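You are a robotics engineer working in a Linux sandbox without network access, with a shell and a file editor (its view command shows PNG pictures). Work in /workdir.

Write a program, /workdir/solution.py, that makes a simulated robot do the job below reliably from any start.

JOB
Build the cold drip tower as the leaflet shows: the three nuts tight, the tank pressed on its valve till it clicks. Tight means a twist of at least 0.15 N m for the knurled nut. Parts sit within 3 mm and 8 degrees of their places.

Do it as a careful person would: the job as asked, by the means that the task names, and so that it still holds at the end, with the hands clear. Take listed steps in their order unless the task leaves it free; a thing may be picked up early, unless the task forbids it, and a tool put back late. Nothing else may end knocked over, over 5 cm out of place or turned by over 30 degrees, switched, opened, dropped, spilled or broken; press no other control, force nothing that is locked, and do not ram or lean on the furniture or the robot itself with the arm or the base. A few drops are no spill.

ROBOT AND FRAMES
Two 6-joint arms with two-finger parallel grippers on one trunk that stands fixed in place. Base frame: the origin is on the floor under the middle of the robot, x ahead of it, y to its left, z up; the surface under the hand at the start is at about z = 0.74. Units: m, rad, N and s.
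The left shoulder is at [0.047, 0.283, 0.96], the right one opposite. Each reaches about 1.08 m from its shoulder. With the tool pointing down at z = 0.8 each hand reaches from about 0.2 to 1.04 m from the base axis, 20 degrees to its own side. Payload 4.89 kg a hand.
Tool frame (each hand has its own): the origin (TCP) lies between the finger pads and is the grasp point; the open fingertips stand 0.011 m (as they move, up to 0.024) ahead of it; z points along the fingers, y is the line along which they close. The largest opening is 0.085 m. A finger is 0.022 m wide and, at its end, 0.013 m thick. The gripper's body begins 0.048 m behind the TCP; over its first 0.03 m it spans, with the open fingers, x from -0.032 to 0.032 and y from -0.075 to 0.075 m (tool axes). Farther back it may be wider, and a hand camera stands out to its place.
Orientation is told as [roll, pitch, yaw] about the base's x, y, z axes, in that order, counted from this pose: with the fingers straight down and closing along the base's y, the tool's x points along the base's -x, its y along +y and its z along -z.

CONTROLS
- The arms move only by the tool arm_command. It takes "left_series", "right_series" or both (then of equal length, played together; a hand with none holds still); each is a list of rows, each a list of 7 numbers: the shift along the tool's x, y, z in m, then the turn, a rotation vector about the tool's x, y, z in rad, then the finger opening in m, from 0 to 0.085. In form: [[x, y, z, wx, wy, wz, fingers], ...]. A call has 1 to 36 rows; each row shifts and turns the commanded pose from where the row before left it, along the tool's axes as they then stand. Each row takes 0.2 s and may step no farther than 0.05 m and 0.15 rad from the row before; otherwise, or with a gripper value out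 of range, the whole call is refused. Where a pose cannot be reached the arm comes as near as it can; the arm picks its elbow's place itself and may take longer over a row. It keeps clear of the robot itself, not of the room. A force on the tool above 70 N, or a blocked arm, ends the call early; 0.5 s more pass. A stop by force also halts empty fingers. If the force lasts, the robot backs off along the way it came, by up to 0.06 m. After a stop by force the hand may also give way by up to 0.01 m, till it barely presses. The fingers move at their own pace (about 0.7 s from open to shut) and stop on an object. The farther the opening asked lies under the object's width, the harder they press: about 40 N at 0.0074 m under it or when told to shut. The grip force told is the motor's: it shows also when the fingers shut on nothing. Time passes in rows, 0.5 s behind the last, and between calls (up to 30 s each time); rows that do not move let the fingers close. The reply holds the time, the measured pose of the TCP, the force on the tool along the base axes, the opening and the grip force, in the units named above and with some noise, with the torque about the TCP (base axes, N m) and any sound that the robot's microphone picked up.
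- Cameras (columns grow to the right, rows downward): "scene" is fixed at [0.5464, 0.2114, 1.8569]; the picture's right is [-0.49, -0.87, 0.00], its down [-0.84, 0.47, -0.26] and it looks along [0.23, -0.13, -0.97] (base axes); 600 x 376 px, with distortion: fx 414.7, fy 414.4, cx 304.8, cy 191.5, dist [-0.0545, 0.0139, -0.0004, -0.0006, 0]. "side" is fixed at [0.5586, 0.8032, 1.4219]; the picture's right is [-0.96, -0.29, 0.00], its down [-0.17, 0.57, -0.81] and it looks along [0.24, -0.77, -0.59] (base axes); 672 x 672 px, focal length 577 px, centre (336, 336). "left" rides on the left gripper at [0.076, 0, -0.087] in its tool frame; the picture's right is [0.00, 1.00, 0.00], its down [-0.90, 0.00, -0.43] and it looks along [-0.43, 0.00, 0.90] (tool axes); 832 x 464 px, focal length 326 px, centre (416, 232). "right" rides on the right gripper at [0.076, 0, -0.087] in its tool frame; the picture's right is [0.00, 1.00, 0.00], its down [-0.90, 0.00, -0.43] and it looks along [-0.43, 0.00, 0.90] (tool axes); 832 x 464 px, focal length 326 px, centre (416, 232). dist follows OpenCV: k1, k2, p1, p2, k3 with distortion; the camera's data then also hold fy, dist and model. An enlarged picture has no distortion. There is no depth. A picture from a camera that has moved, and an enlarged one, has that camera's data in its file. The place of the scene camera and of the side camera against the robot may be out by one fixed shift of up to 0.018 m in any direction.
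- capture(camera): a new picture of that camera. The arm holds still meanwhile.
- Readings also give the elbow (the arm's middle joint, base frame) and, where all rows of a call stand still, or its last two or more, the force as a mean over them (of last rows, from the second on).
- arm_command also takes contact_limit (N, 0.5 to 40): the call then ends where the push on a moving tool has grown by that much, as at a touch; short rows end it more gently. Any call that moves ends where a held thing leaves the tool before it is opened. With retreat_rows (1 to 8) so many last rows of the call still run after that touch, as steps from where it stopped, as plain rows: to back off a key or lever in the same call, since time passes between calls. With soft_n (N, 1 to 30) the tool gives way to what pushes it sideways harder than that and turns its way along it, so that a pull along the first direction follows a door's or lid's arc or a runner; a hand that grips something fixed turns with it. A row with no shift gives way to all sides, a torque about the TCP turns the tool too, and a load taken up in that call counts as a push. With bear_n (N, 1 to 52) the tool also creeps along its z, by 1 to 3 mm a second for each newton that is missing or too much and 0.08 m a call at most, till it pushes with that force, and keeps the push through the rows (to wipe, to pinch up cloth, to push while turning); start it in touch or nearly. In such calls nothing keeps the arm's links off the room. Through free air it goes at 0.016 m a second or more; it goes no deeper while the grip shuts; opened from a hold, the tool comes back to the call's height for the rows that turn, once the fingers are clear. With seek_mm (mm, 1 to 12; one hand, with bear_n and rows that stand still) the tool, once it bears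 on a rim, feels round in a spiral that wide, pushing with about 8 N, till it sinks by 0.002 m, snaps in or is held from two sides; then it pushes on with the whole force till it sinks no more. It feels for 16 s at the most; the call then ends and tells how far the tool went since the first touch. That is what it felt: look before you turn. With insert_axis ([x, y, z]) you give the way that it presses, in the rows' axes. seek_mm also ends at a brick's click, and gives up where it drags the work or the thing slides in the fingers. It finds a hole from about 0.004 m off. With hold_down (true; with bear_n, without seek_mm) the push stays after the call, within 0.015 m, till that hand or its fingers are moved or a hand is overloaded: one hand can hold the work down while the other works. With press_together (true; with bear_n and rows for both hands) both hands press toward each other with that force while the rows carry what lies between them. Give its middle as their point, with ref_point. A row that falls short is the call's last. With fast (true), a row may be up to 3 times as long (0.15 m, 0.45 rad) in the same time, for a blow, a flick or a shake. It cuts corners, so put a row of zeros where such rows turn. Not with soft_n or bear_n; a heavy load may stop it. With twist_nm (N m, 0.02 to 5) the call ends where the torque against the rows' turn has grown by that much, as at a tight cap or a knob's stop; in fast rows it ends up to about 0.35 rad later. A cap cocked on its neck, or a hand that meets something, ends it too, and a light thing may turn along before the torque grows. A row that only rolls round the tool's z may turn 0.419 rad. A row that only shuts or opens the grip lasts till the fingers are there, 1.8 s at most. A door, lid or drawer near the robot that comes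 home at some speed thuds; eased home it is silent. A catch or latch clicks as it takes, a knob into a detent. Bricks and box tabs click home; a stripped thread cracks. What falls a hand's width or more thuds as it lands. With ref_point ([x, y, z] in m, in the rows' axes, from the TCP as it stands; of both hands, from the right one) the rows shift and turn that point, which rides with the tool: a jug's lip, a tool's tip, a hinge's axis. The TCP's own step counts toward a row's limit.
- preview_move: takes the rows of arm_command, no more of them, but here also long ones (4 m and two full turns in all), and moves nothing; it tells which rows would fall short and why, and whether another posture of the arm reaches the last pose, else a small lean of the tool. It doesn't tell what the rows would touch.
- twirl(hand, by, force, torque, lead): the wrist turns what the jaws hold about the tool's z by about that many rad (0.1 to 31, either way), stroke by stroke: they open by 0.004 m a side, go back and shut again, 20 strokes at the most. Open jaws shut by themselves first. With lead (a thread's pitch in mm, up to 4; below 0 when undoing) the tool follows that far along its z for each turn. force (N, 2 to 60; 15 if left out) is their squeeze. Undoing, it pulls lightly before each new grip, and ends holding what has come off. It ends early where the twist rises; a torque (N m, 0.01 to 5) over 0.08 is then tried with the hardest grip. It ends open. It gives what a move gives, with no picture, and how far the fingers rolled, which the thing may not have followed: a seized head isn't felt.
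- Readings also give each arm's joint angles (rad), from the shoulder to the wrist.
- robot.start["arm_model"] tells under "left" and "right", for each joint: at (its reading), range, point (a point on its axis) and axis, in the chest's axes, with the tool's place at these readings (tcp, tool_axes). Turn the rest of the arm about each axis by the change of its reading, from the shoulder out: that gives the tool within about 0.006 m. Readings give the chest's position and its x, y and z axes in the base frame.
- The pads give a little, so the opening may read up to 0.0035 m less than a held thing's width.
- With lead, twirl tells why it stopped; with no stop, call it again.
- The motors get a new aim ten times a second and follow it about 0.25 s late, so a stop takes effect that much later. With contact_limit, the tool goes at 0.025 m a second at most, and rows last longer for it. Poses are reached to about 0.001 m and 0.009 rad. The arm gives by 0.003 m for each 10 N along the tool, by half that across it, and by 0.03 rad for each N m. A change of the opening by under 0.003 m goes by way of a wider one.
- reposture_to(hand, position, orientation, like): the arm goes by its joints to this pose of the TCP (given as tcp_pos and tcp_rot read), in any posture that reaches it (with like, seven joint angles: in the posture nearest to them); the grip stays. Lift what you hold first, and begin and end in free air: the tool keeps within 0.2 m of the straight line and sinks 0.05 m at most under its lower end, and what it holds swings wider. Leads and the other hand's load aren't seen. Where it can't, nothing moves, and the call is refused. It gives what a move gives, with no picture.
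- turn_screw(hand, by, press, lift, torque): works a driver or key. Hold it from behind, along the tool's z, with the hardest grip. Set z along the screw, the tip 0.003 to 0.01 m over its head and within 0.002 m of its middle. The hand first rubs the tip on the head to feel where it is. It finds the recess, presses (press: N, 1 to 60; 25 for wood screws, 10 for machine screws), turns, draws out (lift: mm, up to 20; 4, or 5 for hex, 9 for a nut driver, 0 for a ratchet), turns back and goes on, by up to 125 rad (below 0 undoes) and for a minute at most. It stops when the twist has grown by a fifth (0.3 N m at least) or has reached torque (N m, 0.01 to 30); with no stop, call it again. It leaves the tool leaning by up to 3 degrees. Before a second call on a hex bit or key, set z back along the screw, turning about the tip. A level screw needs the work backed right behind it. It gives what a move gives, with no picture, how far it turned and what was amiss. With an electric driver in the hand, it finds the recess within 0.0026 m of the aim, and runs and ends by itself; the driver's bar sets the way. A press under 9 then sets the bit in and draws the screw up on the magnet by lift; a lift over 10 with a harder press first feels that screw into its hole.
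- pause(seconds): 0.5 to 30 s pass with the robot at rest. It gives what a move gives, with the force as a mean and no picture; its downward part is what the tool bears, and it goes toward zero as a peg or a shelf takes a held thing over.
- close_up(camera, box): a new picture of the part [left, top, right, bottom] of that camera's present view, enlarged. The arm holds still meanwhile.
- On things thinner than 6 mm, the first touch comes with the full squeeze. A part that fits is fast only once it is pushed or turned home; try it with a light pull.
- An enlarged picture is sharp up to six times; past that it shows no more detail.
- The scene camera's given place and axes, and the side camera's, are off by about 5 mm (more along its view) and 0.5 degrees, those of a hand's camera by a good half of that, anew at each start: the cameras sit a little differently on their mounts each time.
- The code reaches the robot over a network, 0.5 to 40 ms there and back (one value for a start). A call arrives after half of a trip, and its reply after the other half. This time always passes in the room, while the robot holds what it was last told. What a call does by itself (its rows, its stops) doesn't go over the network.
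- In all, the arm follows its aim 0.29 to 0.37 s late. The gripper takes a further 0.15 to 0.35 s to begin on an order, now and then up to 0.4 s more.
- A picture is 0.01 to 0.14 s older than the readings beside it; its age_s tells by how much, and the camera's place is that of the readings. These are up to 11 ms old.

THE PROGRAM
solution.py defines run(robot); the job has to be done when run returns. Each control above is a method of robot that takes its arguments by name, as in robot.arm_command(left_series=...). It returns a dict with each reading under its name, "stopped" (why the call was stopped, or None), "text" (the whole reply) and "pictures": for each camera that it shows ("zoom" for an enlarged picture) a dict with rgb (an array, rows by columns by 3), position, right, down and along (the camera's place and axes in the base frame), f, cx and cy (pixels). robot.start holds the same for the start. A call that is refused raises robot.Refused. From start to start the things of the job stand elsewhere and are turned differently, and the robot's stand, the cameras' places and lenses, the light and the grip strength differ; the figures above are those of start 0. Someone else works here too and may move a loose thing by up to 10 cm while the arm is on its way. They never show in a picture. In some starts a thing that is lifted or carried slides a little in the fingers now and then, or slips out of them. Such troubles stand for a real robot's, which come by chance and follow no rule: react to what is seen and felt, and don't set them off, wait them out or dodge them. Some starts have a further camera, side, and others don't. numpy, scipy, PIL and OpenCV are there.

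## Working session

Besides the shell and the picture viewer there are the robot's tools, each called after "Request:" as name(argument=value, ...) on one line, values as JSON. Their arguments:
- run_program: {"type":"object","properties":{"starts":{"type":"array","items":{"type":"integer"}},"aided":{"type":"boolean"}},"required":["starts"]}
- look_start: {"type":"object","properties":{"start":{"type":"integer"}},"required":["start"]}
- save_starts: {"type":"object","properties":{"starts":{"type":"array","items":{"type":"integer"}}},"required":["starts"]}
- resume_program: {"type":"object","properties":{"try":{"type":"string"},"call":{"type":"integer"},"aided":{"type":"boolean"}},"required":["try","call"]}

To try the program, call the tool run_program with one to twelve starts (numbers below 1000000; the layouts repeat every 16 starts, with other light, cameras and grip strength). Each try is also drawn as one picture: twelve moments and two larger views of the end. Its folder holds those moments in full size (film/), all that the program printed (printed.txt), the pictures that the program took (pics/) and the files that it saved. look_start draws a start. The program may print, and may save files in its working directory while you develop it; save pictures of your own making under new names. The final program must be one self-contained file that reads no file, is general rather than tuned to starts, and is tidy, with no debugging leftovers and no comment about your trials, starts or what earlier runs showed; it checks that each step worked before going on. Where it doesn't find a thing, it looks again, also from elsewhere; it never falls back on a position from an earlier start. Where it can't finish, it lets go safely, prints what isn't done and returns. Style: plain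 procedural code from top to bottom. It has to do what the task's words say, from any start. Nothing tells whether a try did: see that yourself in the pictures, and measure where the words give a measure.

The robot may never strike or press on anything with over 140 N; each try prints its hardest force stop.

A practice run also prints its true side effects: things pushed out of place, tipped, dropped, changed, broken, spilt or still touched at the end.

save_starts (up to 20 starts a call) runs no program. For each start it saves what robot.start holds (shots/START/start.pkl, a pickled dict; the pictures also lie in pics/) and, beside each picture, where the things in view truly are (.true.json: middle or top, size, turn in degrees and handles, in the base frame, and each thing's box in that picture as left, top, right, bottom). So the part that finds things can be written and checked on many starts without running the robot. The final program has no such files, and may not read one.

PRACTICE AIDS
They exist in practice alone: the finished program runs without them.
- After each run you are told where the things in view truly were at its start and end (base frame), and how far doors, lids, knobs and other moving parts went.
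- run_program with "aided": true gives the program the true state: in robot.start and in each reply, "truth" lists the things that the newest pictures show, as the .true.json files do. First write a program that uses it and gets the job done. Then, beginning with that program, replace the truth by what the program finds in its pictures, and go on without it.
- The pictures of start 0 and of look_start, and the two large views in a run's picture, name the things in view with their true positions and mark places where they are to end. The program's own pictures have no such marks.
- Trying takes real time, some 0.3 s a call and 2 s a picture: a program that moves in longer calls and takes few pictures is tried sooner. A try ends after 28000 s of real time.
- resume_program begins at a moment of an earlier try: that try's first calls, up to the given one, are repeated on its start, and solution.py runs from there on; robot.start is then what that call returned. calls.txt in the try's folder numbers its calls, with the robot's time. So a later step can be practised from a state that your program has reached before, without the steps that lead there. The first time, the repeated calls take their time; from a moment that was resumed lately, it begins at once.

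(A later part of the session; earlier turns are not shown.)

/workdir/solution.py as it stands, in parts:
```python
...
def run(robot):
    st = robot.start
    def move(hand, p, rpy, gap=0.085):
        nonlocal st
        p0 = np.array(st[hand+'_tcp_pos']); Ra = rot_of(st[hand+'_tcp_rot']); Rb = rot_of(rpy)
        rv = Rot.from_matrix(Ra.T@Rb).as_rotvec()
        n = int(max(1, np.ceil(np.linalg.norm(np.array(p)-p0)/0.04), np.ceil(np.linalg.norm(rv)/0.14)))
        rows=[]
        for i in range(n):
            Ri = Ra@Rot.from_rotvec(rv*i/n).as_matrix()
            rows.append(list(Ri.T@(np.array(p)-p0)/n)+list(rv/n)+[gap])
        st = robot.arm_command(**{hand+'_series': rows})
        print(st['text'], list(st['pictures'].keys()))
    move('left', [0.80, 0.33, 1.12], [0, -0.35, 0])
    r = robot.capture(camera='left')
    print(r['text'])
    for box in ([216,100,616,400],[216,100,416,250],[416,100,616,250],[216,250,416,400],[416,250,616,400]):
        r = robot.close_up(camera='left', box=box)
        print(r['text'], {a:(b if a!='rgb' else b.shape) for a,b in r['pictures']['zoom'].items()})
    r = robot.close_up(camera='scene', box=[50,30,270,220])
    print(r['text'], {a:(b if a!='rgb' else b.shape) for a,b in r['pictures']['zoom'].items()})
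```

```bash
cd /workdir; ls -R runs/002_start0; cat runs/002_start0/calls.txt; head -12 runs/002_start0/printed.txt
```

```text
runs/002_start0:
calls.txt
film
film.png
pics
printed.txt
solution.py

runs/002_start0/film:
00_0s.png
01_0s.png
02_0s.png
03_0s.png
04_0s.png
05_0s.png
06_3s.png
07_3s.png
08_3s.png
09_3s.png
10_3s.png
11_3s.png

runs/002_start0/pics:
000_left.json
000_left.png
000_right.json
000_right.png
000_scene.json
000_scene.png
000_side.json
000_side.png
002_left.json
002_left.png
003_zoom.json
003_zoom.png
004_zoom.json
004_zoom.png
005_zoom.json
005_zoom.png
006_zoom.json
006_zoom.png
007_zoom.json
007_zoom.png
008_zoom.json
008_zoom.png
1 2.3 s arm_command
2 2.4 s capture
3 2.4 s close_up
4 2.5 s close_up
5 2.5 s close_up
6 2.6 s close_up
7 2.6 s close_up
8 2.7 s close_up
time_s: 2.3
left_tcp_pos: [0.8016, 0.3319, 1.1205]
left_tcp_rot: [0.0, -0.349, -0.002]
left_wrist_force: [-0.2, -0.2, 0.1]
left_wrist_torque: [0.02, -0.02, -0.03]
left_finger_gap: 0.0854
left_finger_force: 0.1
left_joint angles: [-0.07, 0.403, 0.0, 1.262, 2.012, 1.546, -0.068]
left_elbow: [0.2275, 0.4258, 1.3512]
right_tcp_pos: [0.6199, -0.2664, 1.0252]
right_tcp_rot: [0.0, 0.0, 0.0]
right_wrist_force: [0.3, -0.6, 0.1]
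```

View /workdir/runs/002_start0/pics/002_left.png

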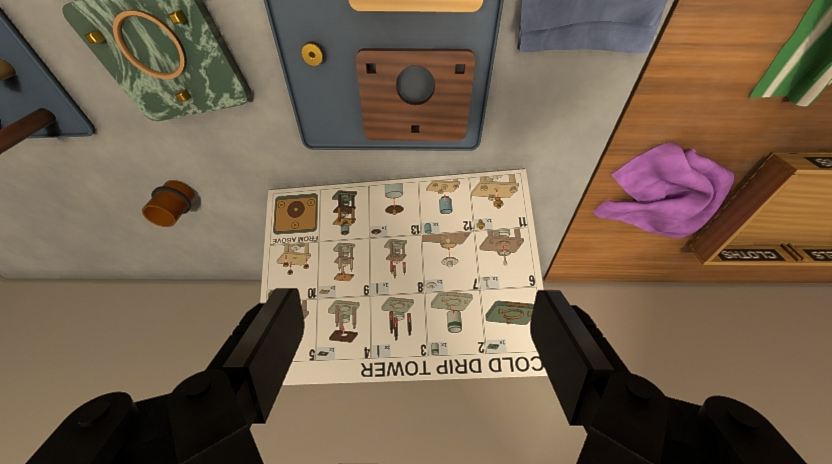

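View /workdir/runs/002_start0/film.png

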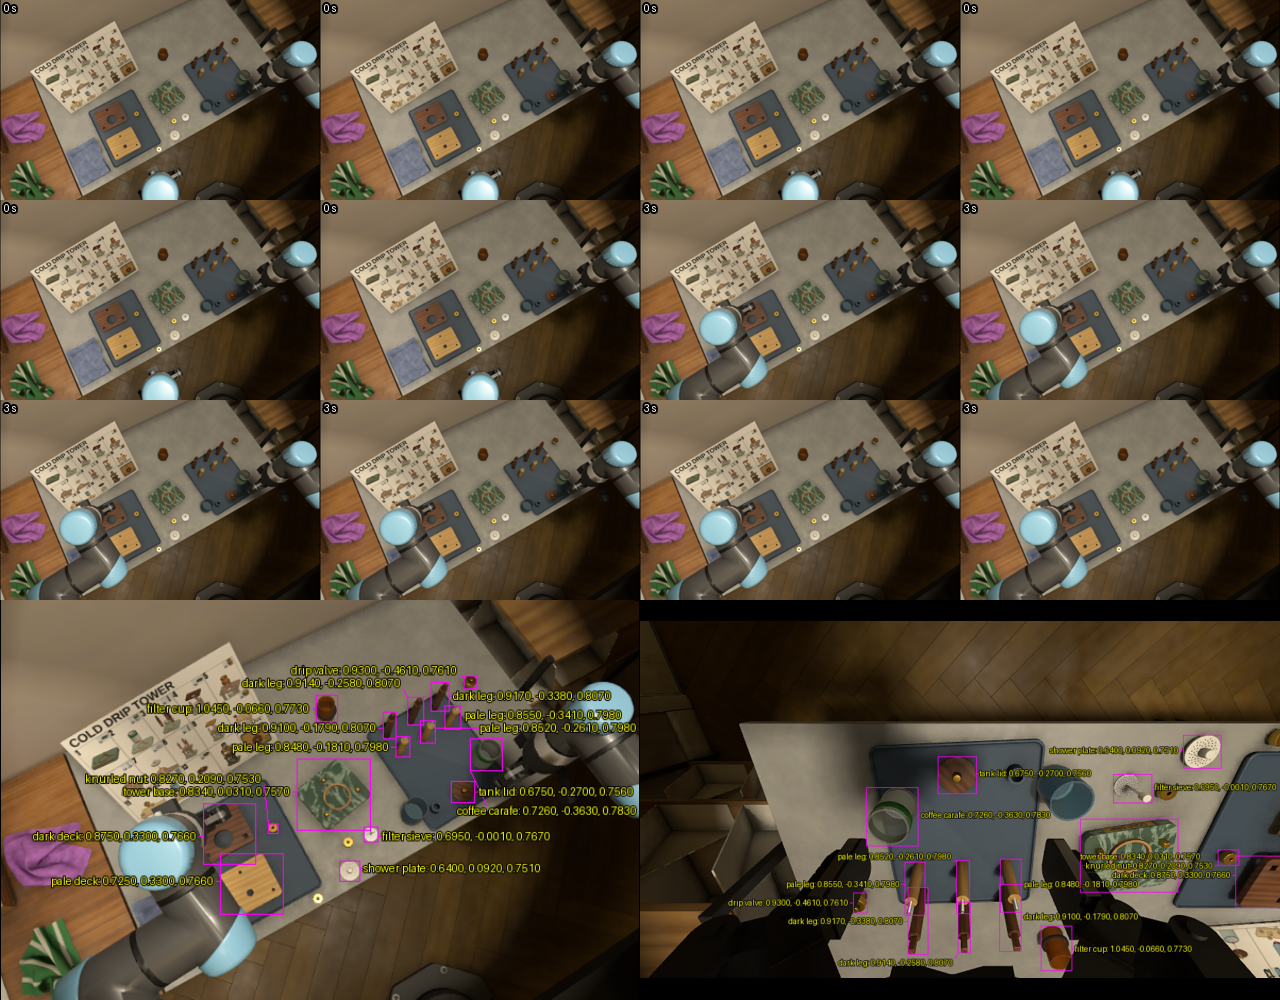

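```bash
cd /workdir; python3 - <<'EOF'
s=open('solution.py').read()
i=s.index("    move('left', [0.80")
s=s[:i]+'''    move('left', [0.86, 0.33, 1.13], [0, -0.75, 0])
    r = robot.capture(camera='left')
    for y in range(30,300,65):
        for x in range(240,600,120):
            r = robot.close_up(camera='left', box=[x,y,x+138,y+77])
'''
open('solution.py','w').write(s)
EOF
```

```text
(no output)
```

Request:
run_program(starts=[0])

```text
start 0: the program ran to its end; ended at 4 s after 17 calls; force stops 0; side effects: none; picture: runs/003_start0/film.png
truly, at the start (base frame, m): tower base middle [0.834, 0.031, 0.757], turned -79.0 degrees; dark leg middle [0.91, -0.179, 0.807], turned -88.0 degrees; pale leg middle [0.848, -0.181, 0.798], turned -88.0 degrees; dark leg middle [0.914, -0.258, 0.807], turned -88.0 degrees; pale leg middle [0.852, -0.261, 0.798], turned -88.0 degrees; dark leg middle [0.917, -0.338, 0.807], turned -88.0 degrees; pale leg middle [0.855, -0.341, 0.798], turned -88.0 degrees; dark deck middle [0.875, 0.33, 0.766], turned -90.0 degrees; pale deck middle [0.725, 0.33, 0.766], turned -90.0 degrees; coffee carafe middle [0.726, -0.363, 0.783], turned -49.0 degrees; filter cup middle [1.045, -0.066, 0.773], turned -162.0 degrees; filter sieve middle [0.695, -0.001, 0.767], turned -128.0 degrees; shower plate middle [0.64, 0.092, 0.751], turned 161.0 degrees; drip valve middle [0.93, -0.461, 0.761], turned -33.0 degrees; tank lid middle [0.675, -0.27, 0.756], turned 45.0 degrees; knurled nut middle [0.827, 0.209, 0.753], turned 39.0 degrees
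truly, at the end (base frame, m): tower base middle [0.834, 0.031, 0.757], turned -79.0 degrees; dark leg middle [0.91, -0.179, 0.807], turned -88.0 degrees; pale leg middle [0.848, -0.181, 0.798], turned -88.0 degrees; dark leg middle [0.914, -0.258, 0.807], turned -88.0 degrees; pale leg middle [0.852, -0.261, 0.798], turned -88.0 degrees; dark leg middle [0.917, -0.338, 0.807], turned -88.0 degrees; pale leg middle [0.855, -0.341, 0.798], turned -88.0 degrees; dark deck middle [0.875, 0.33, 0.766], turned -90.0 degrees; pale deck middle [0.725, 0.33, 0.766], turned -90.0 degrees; coffee carafe middle [0.726, -0.363, 0.783], turned -49.0 degrees; filter cup middle [1.045, -0.066, 0.773], turned -162.0 degrees; filter sieve middle [0.695, -0.001, 0.767], turned -128.0 degrees; shower plate middle [0.64, 0.092, 0.751], turned 161.0 degrees; drip valve middle [0.93, -0.461, 0.761], turned -33.0 degrees; tank lid middle [0.675, -0.27, 0.756], turned 45.0 degrees; knurled nut middle [0.827, 0.209, 0.753], turned 39.0 degrees
time_s: 2.8
left_tcp_pos: [0.8608, 0.3315, 1.1318]
left_tcp_rot: [-0.002, -0.75, 0.002]
left_wrist_force: [-0.3, -0.2, 0.3]
left_wrist_torque: [0.02, -0.01, -0.02]
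left_finger_gap: 0.0854
left_finger_force: 0.1
left_joint angles: [-0.073, 0.429, 0.0, 1.414, 2.594, 1.52, -0.052]
left_elbow: [0.2375, 0.4268, 1.3462]
right_tcp_pos: [0.6199, -0.2665, 1.0253]
right_tcp_rot: [0.0, 0.0, 0.0]
right_wrist_force: [0.2, -0.6, 0.2]
right_wrist_torque: [0.02, 0.0, 0.0]
right_finger_gap: 0.0855
right_finger_force: 0.0
right_joint angles: [0.035, 0.209, 0.0, 1.642, 1.852, 1.571, 0.035]
right_elbow: [0.1474, -0.4118, 1.3764]
left joints allow a turn about the tool's z of: [2.967, -2.967]
chest position: [-0.0001, -0.0001, 0.96]
chest axes: [[1.0, -0.0001, 0.0001], [0.0001, 1.0, 0.0001], [-0.0001, -0.0001, 1.0]] []
```

```bash
cd /workdir; cat > dev/util.py <<'EOF'
import json, glob, numpy as np, cv2
from PIL import Image
def load(png):
    d=json.load(open(png[:-4]+'.json'))
    for k in ('position','right','down','along','dist'):
        if k in d: d[k]=np.array(d[k],float)
    d['rgb']=np.array(Image.open(png).convert('RGB'))
    return d
EOF
python3 - <<'EOF'
import sys; sys.path.insert(0,'/workdir/dev')
from util import *
fs=sorted(glob.glob('/workdir/runs/003_start0/pics/*zoom.png'))
big=np.zeros((464*6,832*6,3),np.uint8)
for f in fs:
    d=load(f); ox=int(round(416*6-d['cx'])); oy=int(round(232*6-d['cy']))
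    big[oy:oy+464,ox:ox+832]=d['rgb']
ys,xs=np.nonzero(big.sum(2)); big=big[ys.min():ys.max(),xs.min():xs.max()][::-1,::-1]
print(big.shape, d['f'])
Image.fromarray(big).save('/workdir/pics/leaflet.png')
EOF
```

```text
(2030, 2278, 3) 1966.8
```

View /workdir/pics/leaflet.png

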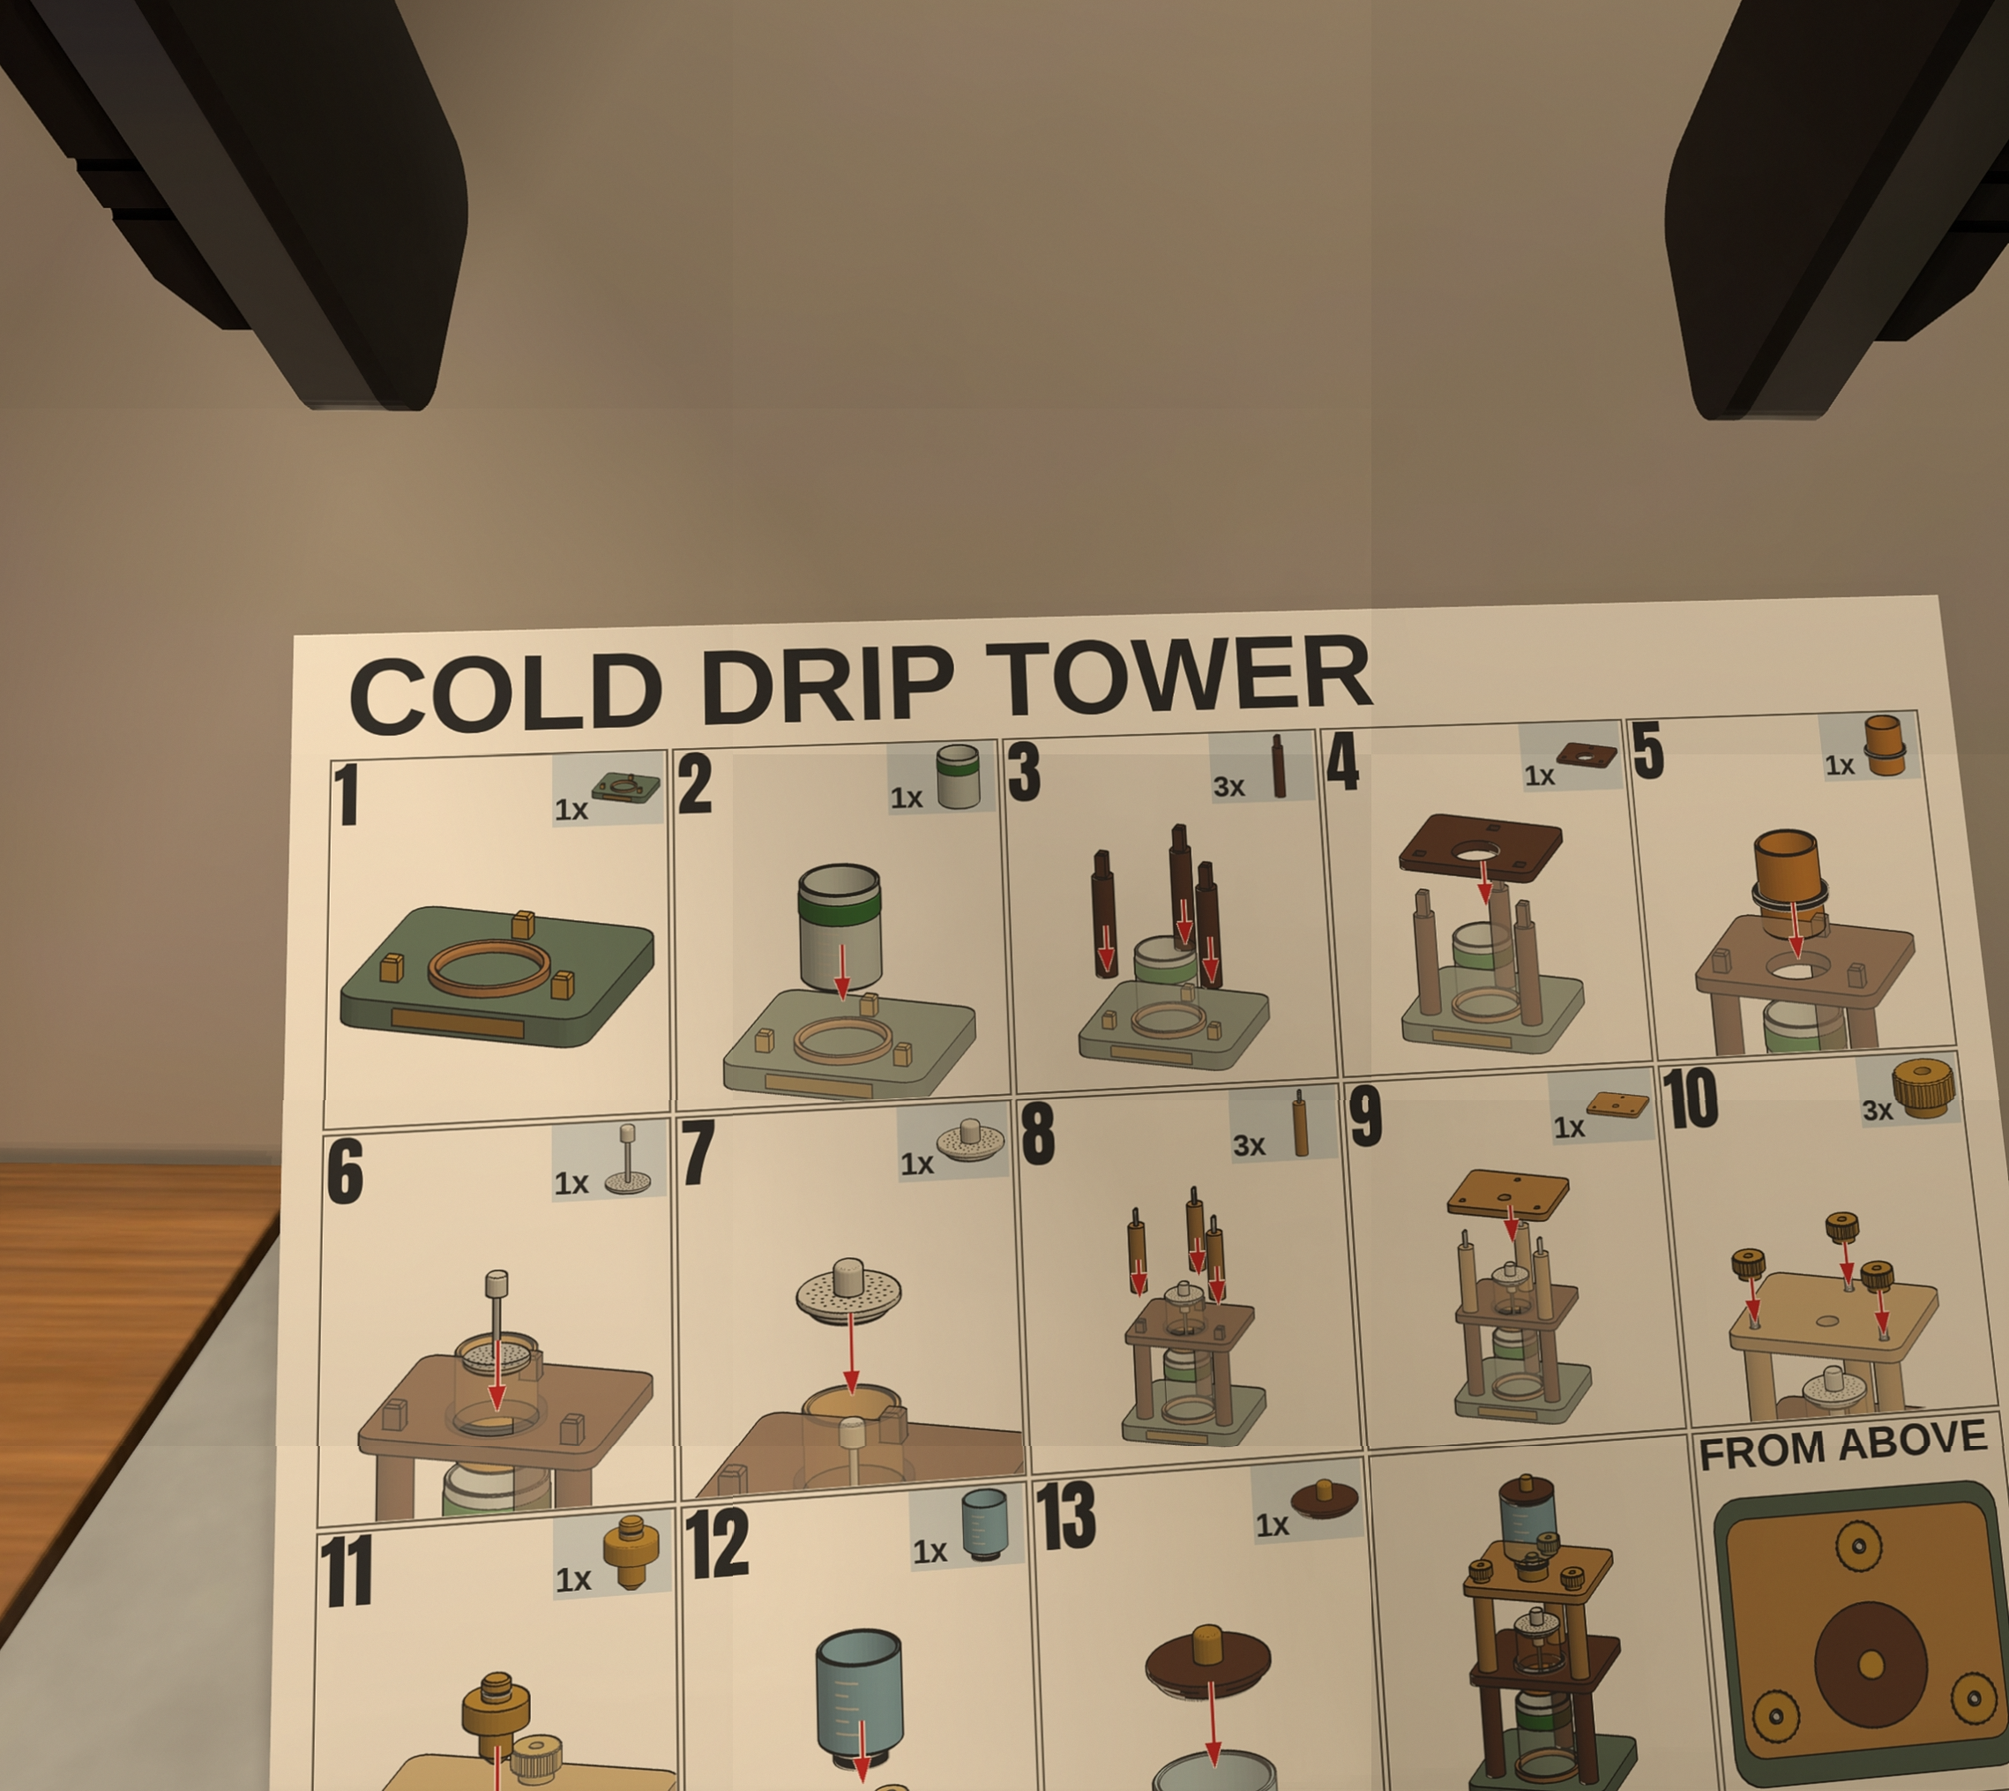

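```bash
cd /workdir; python3 -c "
import json,glob,pickle,numpy as np
names=['tower base','coffee carafe','filter cup','filter sieve','shower plate','drip valve','tank lid','knurled nut','dark deck','pale deck']
for s in range(16):
    seen={}
    for f in sorted(glob.glob(f'shots/{s}/pics/*.true.json')):
        for t in json.load(open(f))['things']:
            seen[(t['name'],tuple(t['centre']))]=t
    d=pickle.load(open(f'shots/{s}/start.pkl','rb'))
    print('START',s,d['chest position'],d['left_tcp_pos'],d['left_tcp_rot'],d['right_tcp_pos'],d['right_tcp_rot'],[(k,round(v['f']),v['rgb'].shape[:2], 'dist' in v) for k,v in d['pictures'].items()], d['arm_model']['left']['point'][0])
    print('   ','; '.join(f\"{t['name'].split()[-1]} {t['centre'][0]:.2f},{t['centre'][1]:.2f},{t['foot_top_z'][0]:.3f}\"+(f\" y{t['yaw']:.0f}\" if 'base' in t['name'] or 'deck' in t['name'] else '')+(f\" TILT{t['tilt']}\" if t['tilt'] else '') for k,t in sorted(seen.items()) if t['name'] in names or t['tilt']), set(k[0] for k in seen)-set(names)-{'dark leg','pale leg'})
    print('    legs',[(t['centre'][:2],t['yaw']) for k,t in sorted(seen.items()) if t['name']=='dark leg'][:1])
"
```

```text
START 0 [-0.0, -0.0001, 0.96] [0.5048, 0.244, 1.0879] [0.0, 0.0, 0.0] [0.62, -0.2664, 1.0251] [0.0, 0.0, 0.0] [('scene', 415, (376, 600), True), ('right', 326, (464, 832), False), ('left', 326, (464, 832), False), ('side', 577, (672, 672), False)] [0.06, 0.42, 0.0]
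    carafe 0.73,-0.36,0.745; deck 0.88,0.33,0.761 y-90; valve 0.93,-0.46,0.740; cup 1.04,-0.07,0.740; sieve 0.69,-0.00,0.740; nut 0.83,0.21,0.745; deck 0.72,0.33,0.761 y-90; plate 0.64,0.09,0.740; lid 0.68,-0.27,0.745; base 0.83,0.03,0.740 y-79 set()
    legs [([0.91, -0.179], -88.0)]
START 1 [-0.0001, 0.0002, 0.96] [0.5423, 0.3896, 0.9887] [0.0, 0.0, 0.0] [0.4114, -0.5633, 1.1432] [0.0, 0.0, 0.0] [('scene', 458, (376, 600), True), ('right', 326, (464, 832), False), ('left', 326, (464, 832), False), ('side', 831, (672, 672), False)] [0.06, 0.42, 0.0]
    carafe 1.03,-0.24,0.740; deck 0.88,0.38,0.761 y-90; valve 0.98,0.01,0.740; cup 0.67,-0.30,0.745; sieve 0.61,-0.10,0.740; nut 0.97,0.29,0.738 TILT16; deck 0.72,0.38,0.761 y-90; plate 0.80,0.19,0.740; lid 0.78,-0.30,0.745; base 0.84,0.03,0.740 y147 set()
    legs [([0.928, -0.295], -90.0)]
START 2 [-0.0001, 0.0001, 0.9602] [0.5451, 0.2619, 1.041] [0.0, 0.0, 0.0] [0.5743, -0.2882, 1.0505] [0.0, 0.0, 0.0] [('scene', 404, (376, 600), True), ('right', 326, (464, 832), False), ('left', 326, (464, 832), False), ('side', 846, (672, 672), False)] [0.06, 0.42, 0.0]
    carafe 0.79,-0.35,0.745; deck 0.89,0.33,0.761 y-89; valve 0.67,-0.09,0.740; cup 1.10,-0.27,0.740; sieve 0.81,-0.50,0.740; nut 0.68,-0.00,0.740; deck 0.74,0.32,0.761 y-89; plate 0.68,0.09,0.740; lid 0.72,-0.25,0.745; base 0.86,0.03,0.740 y-50 set()
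    legs [([0.928, -0.345], -90.0)]
START 3 [-0.0, 0.0001, 0.9599] [0.6568, 0.345, 1.0891] [0.0, 0.0, 0.0] [0.5857, -0.2214, 1.0926] [0.0, 0.0, 0.0] [('scene', 410, (376, 600), True), ('right', 326, (464, 832), False), ('left', 326, (464, 832), False), ('side', 716, (672, 672), False)] [0.06, 0.42, 0.0]
    carafe 0.77,-0.28,0.745; deck 0.88,0.33,0.761 y-90; valve 0.68,-0.01,0.740; cup 1.03,-0.42,0.740; sieve 0.79,-0.51,0.740; nut 0.80,0.14,0.740; deck 0.72,0.33,0.761 y-90; plate 0.74,0.21,0.745; lid 0.64,-0.43,0.740; base 0.84,0.01,0.740 y160 set()
    legs [([0.928, -0.345], -90.0)]
START 4 [-0.0001, -0.0001, 0.9601] [0.6222, 0.3623, 0.9998] [0.0, 0.0, 0.0] [0.4047, -0.5788, 1.1156] [0.0, 0.0, 0.0] [('scene', 479, (376, 600), True), ('right', 326, (464, 832), False), ('left', 326, (464, 832), False), ('side', 832, (672, 672), False)] [0.06, 0.42, 0.0]
    carafe 0.86,-0.41,0.740; deck 0.88,0.38,0.761 y-90; valve 0.66,-0.03,0.740; cup 1.06,-0.23,0.740; sieve 0.68,-0.30,0.745; nut 1.00,0.02,0.740; deck 0.72,0.38,0.761 y-90; plate 0.93,0.18,0.740; lid 0.76,-0.43,0.740; base 0.79,0.03,0.740 y-102 set()
    legs [([0.928, -0.295], -90.0)]
START 5 [-0.0, -0.0002, 0.9598] [0.6417, 0.3445, 1.0359] [0.0, 0.0, 0.0] [0.585, -0.2686, 1.0175] [0.0, 0.0, 0.0] [('scene', 397, (376, 600), True), ('right', 326, (464, 832), False), ('left', 326, (464, 832), False), ('side', 669, (672, 672), False)] [0.06, 0.42, 0.0]
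    carafe 0.80,-0.27,0.745; deck 0.87,0.32,0.761 y-91; valve 0.64,-0.02,0.740; cup 1.05,-0.25,0.740; sieve 0.90,-0.10,0.740; nut 0.99,0.03,0.740; deck 0.72,0.33,0.761 y-91; plate 0.67,0.07,0.740; lid 0.70,-0.32,0.745; base 0.81,0.04,0.740 y76 set()
    legs [([0.928, -0.345], -90.0)]
START 6 [-0.0, -0.0001, 0.9601] [0.5301, 0.1822, 1.0622] [0.0, 0.0, 0.0] [0.5384, -0.1557, 1.0891] [0.002, 0.0, 0.0] [('scene', 382, (376, 600), True), ('right', 326, (464, 832), False), ('left', 326, (464, 832), False), ('side', 825, (672, 672), False)] [0.06, 0.42, 0.0]
    carafe 0.76,-0.30,0.745; deck 0.86,0.34,0.761 y-90; valve 0.73,-0.22,0.745; cup 0.68,-0.08,0.740; sieve 0.81,-0.17,0.745; nut 0.98,0.36,0.740; deck 0.71,0.34,0.761 y-90; plate 0.66,0.12,0.740; lid 0.72,-0.45,0.740; base 0.82,-0.03,0.740 y-78 set()
    legs [([0.928, -0.345], -90.0)]
START 7 [0.0001, 0.0001, 0.9601] [0.5579, 0.4119, 0.9941] [0.0, 0.0, 0.0] [0.5732, -0.1819, 1.0545] [0.0, 0.0, 0.0] [('scene', 459, (376, 600), True), ('right', 326, (464, 832), False), ('left', 326, (464, 832), False), ('side', 632, (672, 672), False)] [0.06, 0.42, 0.0]
    carafe 0.69,-0.15,0.745; deck 0.88,0.44,0.761 y-88; valve 0.67,-0.27,0.745; cup 0.96,0.03,0.740; sieve 0.79,-0.19,0.745; nut 0.97,0.24,0.740; deck 0.73,0.43,0.761 y-88; plate 0.79,0.24,0.740; lid 0.89,-0.39,0.740; base 0.79,0.10,0.740 y-110 set()
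    legs [([0.928, -0.245], -90.0)]
START 8 [0.0, 0.0001, 0.9599] [0.4932, 0.3635, 1.0583] [0.0, 0.0, 0.0] [0.5439, -0.1349, 1.0657] [0.0, 0.0, 0.0] [('scene', 438, (376, 600), True), ('right', 326, (464, 832), False), ('left', 326, (464, 832), False), ('side', 664, (672, 672), False)] [0.06, 0.42, 0.0]
    carafe 0.95,-0.36,0.740; deck 0.88,0.43,0.761 y-90; valve 0.80,-0.00,0.740; cup 0.75,-0.07,0.745; sieve 0.74,0.00,0.740; nut 0.93,0.20,0.740; deck 0.72,0.43,0.761 y-90; plate 0.68,0.21,0.740; lid 0.81,-0.33,0.740; base 0.81,0.12,0.740 y-90 set()
    legs [([0.928, -0.245], -90.0)]
START 9 [0.0, -0.0002, 0.9599] [0.6703, 0.3169, 1.0426] [0.0, 0.0, 0.0] [0.4096, -0.5839, 0.9865] [0.0, 0.0, 0.0] [('scene', 482, (376, 600), True), ('right', 326, (464, 832), False), ('left', 326, (464, 832), False), ('side', 643, (672, 672), False)] [0.06, 0.42, 0.0]
    carafe 1.07,-0.24,0.740; deck 0.86,0.34,0.761 y-90; valve 1.00,-0.44,0.740; cup 0.96,0.00,0.740; sieve 0.86,-0.11,0.740; nut 0.72,0.14,0.740; deck 0.71,0.34,0.761 y-90; plate 0.82,0.13,0.740; lid 0.67,-0.04,0.740; base 0.81,0.01,0.740 y-90 set()
    legs [([0.928, -0.345], -90.0)]
START 10 [-0.0001, -0.0001, 0.9601] [0.5346, 0.2936, 1.0683] [0.0, 0.0, 0.0] [0.6365, -0.2057, 1.054] [0.0, 0.0, 0.0] [('scene', 406, (376, 600), True), ('right', 326, (464, 832), False), ('left', 326, (464, 832), False), ('side', 638, (672, 672), False)] [0.06, 0.42, 0.0]
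    carafe 0.77,-0.49,0.740; deck 0.88,0.33,0.761 y-90; valve 0.89,-0.44,0.740; cup 1.04,-0.30,0.740; sieve 0.75,-0.20,0.745; nut 0.94,0.13,0.740; deck 0.69,0.11,0.740 y-92 TILT5; plate 0.66,-0.02,0.740; lid 0.67,-0.34,0.745; base 0.97,-0.00,0.740 y13 set()
    legs [([0.906, -0.338], -90.0)]
START 11 [-0.0001, 0.0001, 0.9599] [0.5397, 0.348, 1.0472] [0.0, 0.0, 0.0] [0.4213, -0.5506, 1.0979] [0.001, 0.0, 0.0] [('scene', 482, (376, 600), True), ('right', 326, (464, 832), False), ('left', 326, (464, 832), False), ('side', 674, (672, 672), False)] [0.06, 0.42, 0.0]
    carafe 0.79,-0.25,0.745; deck 0.88,0.43,0.761 y-90; valve 0.90,-0.30,0.740; cup 0.69,-0.25,0.745; sieve 0.80,-0.09,0.745; nut 0.73,0.31,0.745; deck 0.72,0.43,0.761 y-90; plate 0.76,0.24,0.740; lid 0.71,-0.35,0.740; base 0.77,0.07,0.740 y6 set()
    legs [([0.928, -0.245], -90.0)]
START 12 [0.0001, -0.0002, 0.96] [0.5683, 0.2677, 1.0728] [0.0, 0.0, 0.0] [0.6318, -0.2168, 1.0746] [0.0, 0.0, 0.0] [('scene', 275, (376, 600), True), ('right', 326, (464, 832), False), ('left', 326, (464, 832), False), ('side', 857, (672, 672), False)] [0.06, 0.42, 0.0]
    carafe 1.11,-0.38,0.740; deck 0.87,0.33,0.761 y-92; valve 0.96,0.05,0.740; cup 0.68,-0.06,0.740; sieve 0.90,-0.52,0.740; nut 1.03,0.07,0.740; deck 0.72,0.34,0.761 y-92; plate 0.68,0.20,0.745; lid 0.77,-0.27,0.745; base 0.81,0.01,0.740 y-90 set()
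    legs [([0.928, -0.345], -90.0)]
START 13 [0.0001, 0.0, 0.96] [0.5325, 0.2956, 1.012] [0.0, 0.0, 0.0] [0.4109, -0.5895, 1.0419] [0.0, 0.0, 0.0] [('scene', 426, (376, 600), True), ('right', 326, (464, 832), False), ('left', 326, (464, 832), False), ('side', 739, (672, 672), False)] [0.06, 0.42, 0.0]
    carafe 0.93,-0.50,0.740; deck 0.88,0.33,0.761 y-90; valve 0.77,-0.46,0.740; cup 0.82,0.01,0.740; sieve 0.66,-0.45,0.740; nut 0.84,-0.07,0.740; deck 0.72,0.33,0.761 y-90; plate 0.86,0.10,0.740; lid 1.11,-0.31,0.740; base 0.68,0.01,0.740 y95 set()
    legs [([0.928, -0.345], -90.0)]
START 14 [-0.0001, -0.0001, 0.96] [0.5387, 0.2612, 1.0178] [0.0, 0.0, 0.0] [0.4056, -0.5833, 0.9906] [0.0, 0.0, 0.0] [('scene', 422, (376, 600), True), ('right', 326, (464, 832), False), ('left', 326, (464, 832), False), ('side', 703, (672, 672), False)] [0.06, 0.42, 0.0]
    carafe 0.67,-0.06,0.740; deck 0.88,0.33,0.761 y-90; valve 0.79,-0.45,0.740; cup 0.98,-0.04,0.740; sieve 0.62,-0.34,0.740; nut 0.63,0.04,0.740; deck 0.72,0.33,0.761 y-90; plate 0.67,0.11,0.740; lid 0.74,-0.26,0.745; base 0.81,0.03,0.740 y-99 set()
    legs [([0.928, -0.345], -90.0)]
START 15 [0.0002, 0.0001, 0.96] [0.5842, 0.3287, 1.0783] [0.0, 0.0, 0.0] [0.4061, -0.5993, 1.0817] [0.0, 0.0, 0.0] [('scene', 434, (376, 600), True), ('right', 326, (464, 832), False), ('left', 326, (464, 832), False), ('side', 827, (672, 672), False)] [0.06, 0.42, 0.0]
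    carafe 1.00,-0.51,0.740; deck 0.86,0.34,0.761 y-88; valve 0.68,-0.08,0.740; cup 0.68,-0.31,0.745; sieve 0.71,-0.45,0.740; nut 0.72,0.02,0.740; deck 0.71,0.33,0.761 y-88; plate 0.65,-0.01,0.740; lid 0.87,-0.47,0.740; base 0.84,0.02,0.740 y-89 set()
    legs [([0.928, -0.345], -90.0)]
```

```bash
cd /workdir; cat > dev/lib0.py <<'EOF'
import numpy as np, pickle, time
from scipy.spatial.transform import Rotation as Rot
R0 = np.diag([-1.0, 1.0, -1.0])
Z = np.array([0,0,1.0])
S = {}
def rot_of(rpy): return Rot.from_euler('xyz', rpy).as_matrix() @ R0
def tool(yaw, tilt=0.0): return rot_of([0,-tilt,yaw])
def pose(h): return np.array(S['st'][h+'_tcp_pos']), rot_of(S['st'][h+'_tcp_rot'])
def rows_to(p0,Ra,p,Rb,gap,step=0.04,n=None):
    rv = Rot.from_matrix(Ra.T@Rb).as_rotvec()
    n = n or int(max(1, np.ceil(np.linalg.norm(np.array(p)-p0)/step), np.ceil(np.linalg.norm(rv)/0.14)))
    rows=[]
    for i in range(n):
        Ri = Ra@Rot.from_rotvec(rv*i/n).as_matrix()
        rows.append([float(v) for v in list(Ri.T@(np.array(p)-p0)/n)+list(rv/n)+[gap]])
    return rows
def brief(h,tag=''):
    st=S['st']
    extra=[l for l in st['text'].split('\n') if not l.startswith(('left_','right_','chest','time_s','left joints','right joints'))]
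    print(tag,h,'t',st['time_s'],st[h+'_tcp_pos'],st[h+'_tcp_rot'],'F',st[h+'_wrist_force'],'T',st[h+'_wrist_torque'],'gap',st[h+'_finger_gap'],st[h+'_finger_force'],st['stopped'],extra)
def cmd(h,rows,**kw):
    S['st']=S['robot'].arm_command(**{h+'_series':rows},**kw)
    return S['st']
def move(h,p,R,gap=0.085,step=0.04,hold=2,**kw):
    p0,Ra=pose(h)
    rows=rows_to(p0,Ra,p,R,gap,step)+[[0,0,0,0,0,0,gap]]*hold
    for i in range(0,len(rows),36): cmd(h,rows[i:i+36],**kw)
    brief(h,'move '+str(np.round(p,4)))
def zoom(h,P,mag,cam=None):
    p,R=pose(h)
    C=p+R@np.array([0.0767,0,-0.0863]); r=R@np.array([0,1.,0]); d=R@np.array([-0.9027,0,-0.4304]); a=R@np.array([-0.4304,0,0.9027])
    v=np.array(P)-C; u=416+326.4*(v@r)/(v@a); w=232+326.4*(v@d)/(v@a)
    W=832/mag; H=464/mag
    l=np.clip(u-W/2,0,832-W); t=np.clip(w-H/2,0,464-H)
    return S['robot'].close_up(camera=h,box=[int(l),int(t),int(l+W),int(t+H)])['pictures']['zoom']
def look_from(h,P,yaw,tilt,dist,gap=0.085,off=0.25):
    R=tool(yaw,tilt)
    a=R@(np.array([-0.4304,0,0.9027])+off*np.array([0.9027,0,0.4304])); a/=np.linalg.norm(a)
    move(h,np.array(P)-a*dist-R@np.array([0.0767,0,-0.0863]),R,gap)
EOF
cat > dev/e1.py <<'EOF'
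def run(robot):
    S['robot']=robot; S['st']=robot.start
    L='left';Rr='right'
    # base, decks
    look_from(L,[0.834,0.031,0.762],0,0.25,0.30); zoom(L,[0.834,0.031,0.762],3)
    look_from(L,[0.834,0.031,0.762],0,0.85,0.30); zoom(L,[0.834,0.031,0.762],3.5)
    zoom(L,[0.695,-0.001,0.767],5)
    move(L,[0.7,0.2,1.0],tool(0,0))
    look_from(L,[0.875,0.33,0.77],0,0.0,0.28); zoom(L,[0.875,0.33,0.77],3)
    zoom(L,[0.725,0.33,0.77],2.5)
    look_from(L,[0.725,0.33,0.77],0,1.1,0.30); zoom(L,[0.725,0.33,0.77],3.5)
    zoom(L,[0.827,0.209,0.753],6)
    look_from(L,[0.66,0.05,0.76],0,1.0,0.25); zoom(L,[0.64,0.092,0.751],6);zoom(L,[0.695,-0.001,0.767],5)
    move(L,[0.55,0.3,1.05],tool(0,0))
    look_from(Rr,[0.70,-0.3,0.78],0,1.0,0.30); robot.capture(camera=Rr)
    zoom(Rr,[0.726,-0.363,0.783],5); zoom(Rr,[0.675,-0.27,0.756],6); zoom(Rr,[0.70,-0.12,0.77],4); zoom(Rr,[0.88,-0.26,0.81],4.5)
    move(Rr,[0.7,-0.3,1.0],tool(0,0.3))
    look_from(Rr,[0.88,-0.26,0.85],0,0.3,0.22); zoom(Rr,[0.88,-0.26,0.84],3)
    look_from(Rr,[0.93,-0.461,0.761],0,0.9,0.25); zoom(Rr,[0.93,-0.461,0.761],6)
    move(Rr,[0.8,-0.3,1.05],tool(0,0.5))
    look_from(Rr,[1.045,-0.066,0.773],0.3,0.6,0.33); zoom(Rr,[1.045,-0.066,0.773],6)
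EOF
cat dev/lib0.py dev/e1.py > solution.py
```

```text
(no output)
```

Request:
run_program(starts=[0], aided=true)

```text
start 0: the program ran to its end; ended at 33 s after 30 calls; force stops 0; side effects: none; picture: runs/004_start0/film.png
truly, at the start (base frame, m): tower base middle [0.834, 0.031, 0.757], turned -79.0 degrees; dark leg middle [0.91, -0.179, 0.807], turned -88.0 degrees; pale leg middle [0.848, -0.181, 0.798], turned -88.0 degrees; dark leg middle [0.914, -0.258, 0.807], turned -88.0 degrees; pale leg middle [0.852, -0.261, 0.798], turned -88.0 degrees; dark leg middle [0.917, -0.338, 0.807], turned -88.0 degrees; pale leg middle [0.855, -0.341, 0.798], turned -88.0 degrees; dark deck middle [0.875, 0.33, 0.766], turned -90.0 degrees; pale deck middle [0.725, 0.33, 0.766], turned -90.0 degrees; coffee carafe middle [0.726, -0.363, 0.783], turned -49.0 degrees; filter cup middle [1.045, -0.066, 0.773], turned -162.0 degrees; filter sieve middle [0.695, -0.001, 0.767], turned -128.0 degrees; shower plate middle [0.64, 0.092, 0.751], turned 161.0 degrees; drip valve middle [0.93, -0.461, 0.761], turned -33.0 degrees; tank lid middle [0.675, -0.27, 0.756], turned 45.0 degrees; knurled nut middle [0.827, 0.209, 0.753], turned 39.0 degrees
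truly, at the end (base frame, m): tower base middle [0.834, 0.031, 0.757], turned -79.0 degrees; dark leg middle [0.91, -0.179, 0.807], turned -88.0 degrees; pale leg middle [0.848, -0.181, 0.798], turned -88.0 degrees; dark leg middle [0.914, -0.258, 0.807], turned -88.0 degrees; pale leg middle [0.852, -0.261, 0.798], turned -88.0 degrees; dark leg middle [0.917, -0.338, 0.807], turned -88.0 degrees; pale leg middle [0.855, -0.341, 0.798], turned -88.0 degrees; dark deck middle [0.875, 0.33, 0.766], turned -90.0 degrees; pale deck middle [0.725, 0.33, 0.766], turned -90.0 degrees; coffee carafe middle [0.726, -0.363, 0.783], turned -49.0 degrees; filter cup middle [1.045, -0.066, 0.773], turned -162.0 degrees; filter sieve middle [0.695, -0.001, 0.767], turned -128.0 degrees; shower plate middle [0.64, 0.092, 0.751], turned 161.0 degrees; drip valve middle [0.93, -0.461, 0.761], turned -33.0 degrees; tank lid middle [0.675, -0.27, 0.756], turned 45.0 degrees; knurled nut middle [0.827, 0.209, 0.753], turned 39.0 degrees
move [0.7992 0.031  0.9675] left t 3.1 [0.8003, 0.0322, 0.9685] [0.002, -0.249, -0.005] F [-0.2, -0.1, 0.0] T [-0.02, 0.01, 0.01] gap 0.0854 0.0 None []
move [0.6892 0.031  0.912 ] left t 5.2 [0.6875, 0.0296, 0.9115] [-0.003, -0.85, 0.009] F [-0.1, -0.1, -0.7] T [0.01, 0.03, 0.01] gap 0.0854 0.0 None []
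move [0.7 0.2 1. ] left t 7.7 [0.7001, 0.1975, 1.0002] [0.0, -0.002, 0.0] F [0.0, 0.7, 0.1] T [0.04, -0.01, 0.03] gap 0.0854 0.1 None []
move [0.8961 0.33   0.9581] left t 10.2 [0.8966, 0.3305, 0.9575] [-0.002, 0.003, 0.0] F [0.1, -0.5, -0.8] T [0.0, 0.02, 0.0] gap 0.0854 0.0 None []
move [0.5476 0.33   0.8795] left t 13.1 [0.5496, 0.3333, 0.8779] [0.005, -1.1, -0.005] F [-0.6, 1.1, -0.7] T [0.01, 0.0, 0.02] gap 0.0854 0.1 None []
move [0.5411 0.05   0.8685] left t 15.9 [0.5391, 0.0483, 0.8696] [0.0, -1.004, 0.0] F [0.0, 0.4, -0.4] T [0.0, 0.0, 0.02] gap 0.0854 0.0 None []
move [0.55 0.3  1.05] left t 18.6 [0.55, 0.2991, 1.0498] [-0.002, 0.007, 0.002] F [-0.2, -0.8, 0.3] T [0.0, -0.01, 0.0] gap 0.0854 0.1 None []
move [ 0.5345 -0.3     0.9066] right t 21.3 [0.5346, -0.3006, 0.9072] [0.0, -0.997, 0.002] F [0.3, -0.3, 0.0] T [0.02, 0.0, 0.02] gap 0.0855 0.1 None []
move [ 0.7 -0.3  1. ] right t 23.6 [0.6983, -0.2994, 1.0024] [-0.003, -0.306, 0.004] F [0.2, 0.9, 0.0] T [0.0, 0.0, -0.04] gap 0.0855 0.1 None []
move [ 0.8733 -0.26    0.9833] right t 25.6 [0.8736, -0.261, 0.9825] [0.002, -0.298, -0.007] F [0.1, 0.3, 0.8] T [-0.02, 0.0, 0.01] gap 0.0855 0.1 None []
move [ 0.8225 -0.461   0.8809] right t 28.1 [0.8247, -0.4606, 0.8791] [-0.004, -0.899, 0.008] F [-0.3, -0.7, -0.4] T [0.01, 0.01, -0.01] gap 0.0855 0.1 None []
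move [ 0.8  -0.3   1.05] right t 30.4 [0.799, -0.3007, 1.0506] [0.005, -0.499, -0.004] F [0.3, 0.1, -0.1] T [0.02, -0.01, 0.0] gap 0.0855 0.0 None []
move [ 0.9259 -0.1028  0.975 ] right t 32.8 [0.9271, -0.1035, 0.9725] [0.0, -0.595, 0.3] F [0.7, 0.3, 0.4] T [0.03, -0.02, -0.04] gap 0.0855 0.0 None []
```

```bash
cd /workdir; cat > dev/mont.py <<'EOF'
import sys,glob
from PIL import Image, ImageDraw
out=sys.argv[1]; cols=int(sys.argv[2]); scale=float(sys.argv[3]); fs=sys.argv[4:]
ims=[Image.open(f).convert('RGB') for f in fs]
w=int(max(i.size[0] for i in ims)*scale); h=int(max(i.size[1] for i in ims)*scale)
W=Image.new('RGB',(w*cols,h*((len(ims)+cols-1)//cols)))
for k,(i,f) in enumerate(zip(ims,fs)):
    i=i.resize((int(i.size[0]*scale),int(i.size[1]*scale)),Image.LANCZOS)
    if 'scene' not in f and 'side' not in f and 'film' not in f and 'dbg' not in f: i=i.rotate(180)
    ImageDraw.Draw(i).text((4,4),f.split('/')[-1],fill=(255,255,0))
    W.paste(i,((k%cols)*w,(k//cols)*h))
W.save(out)
EOF
ls runs/004_start0/pics/*.png | tail -n +5 > /tmp/l; cat /tmp/l | wc -l; python3 dev/mont.py pics/m1.png 2 1 $(head -8 /tmp/l); python3 dev/mont.py pics/m2.png 2 1 $(tail -n +10 /tmp/l)
```

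```text
17
```

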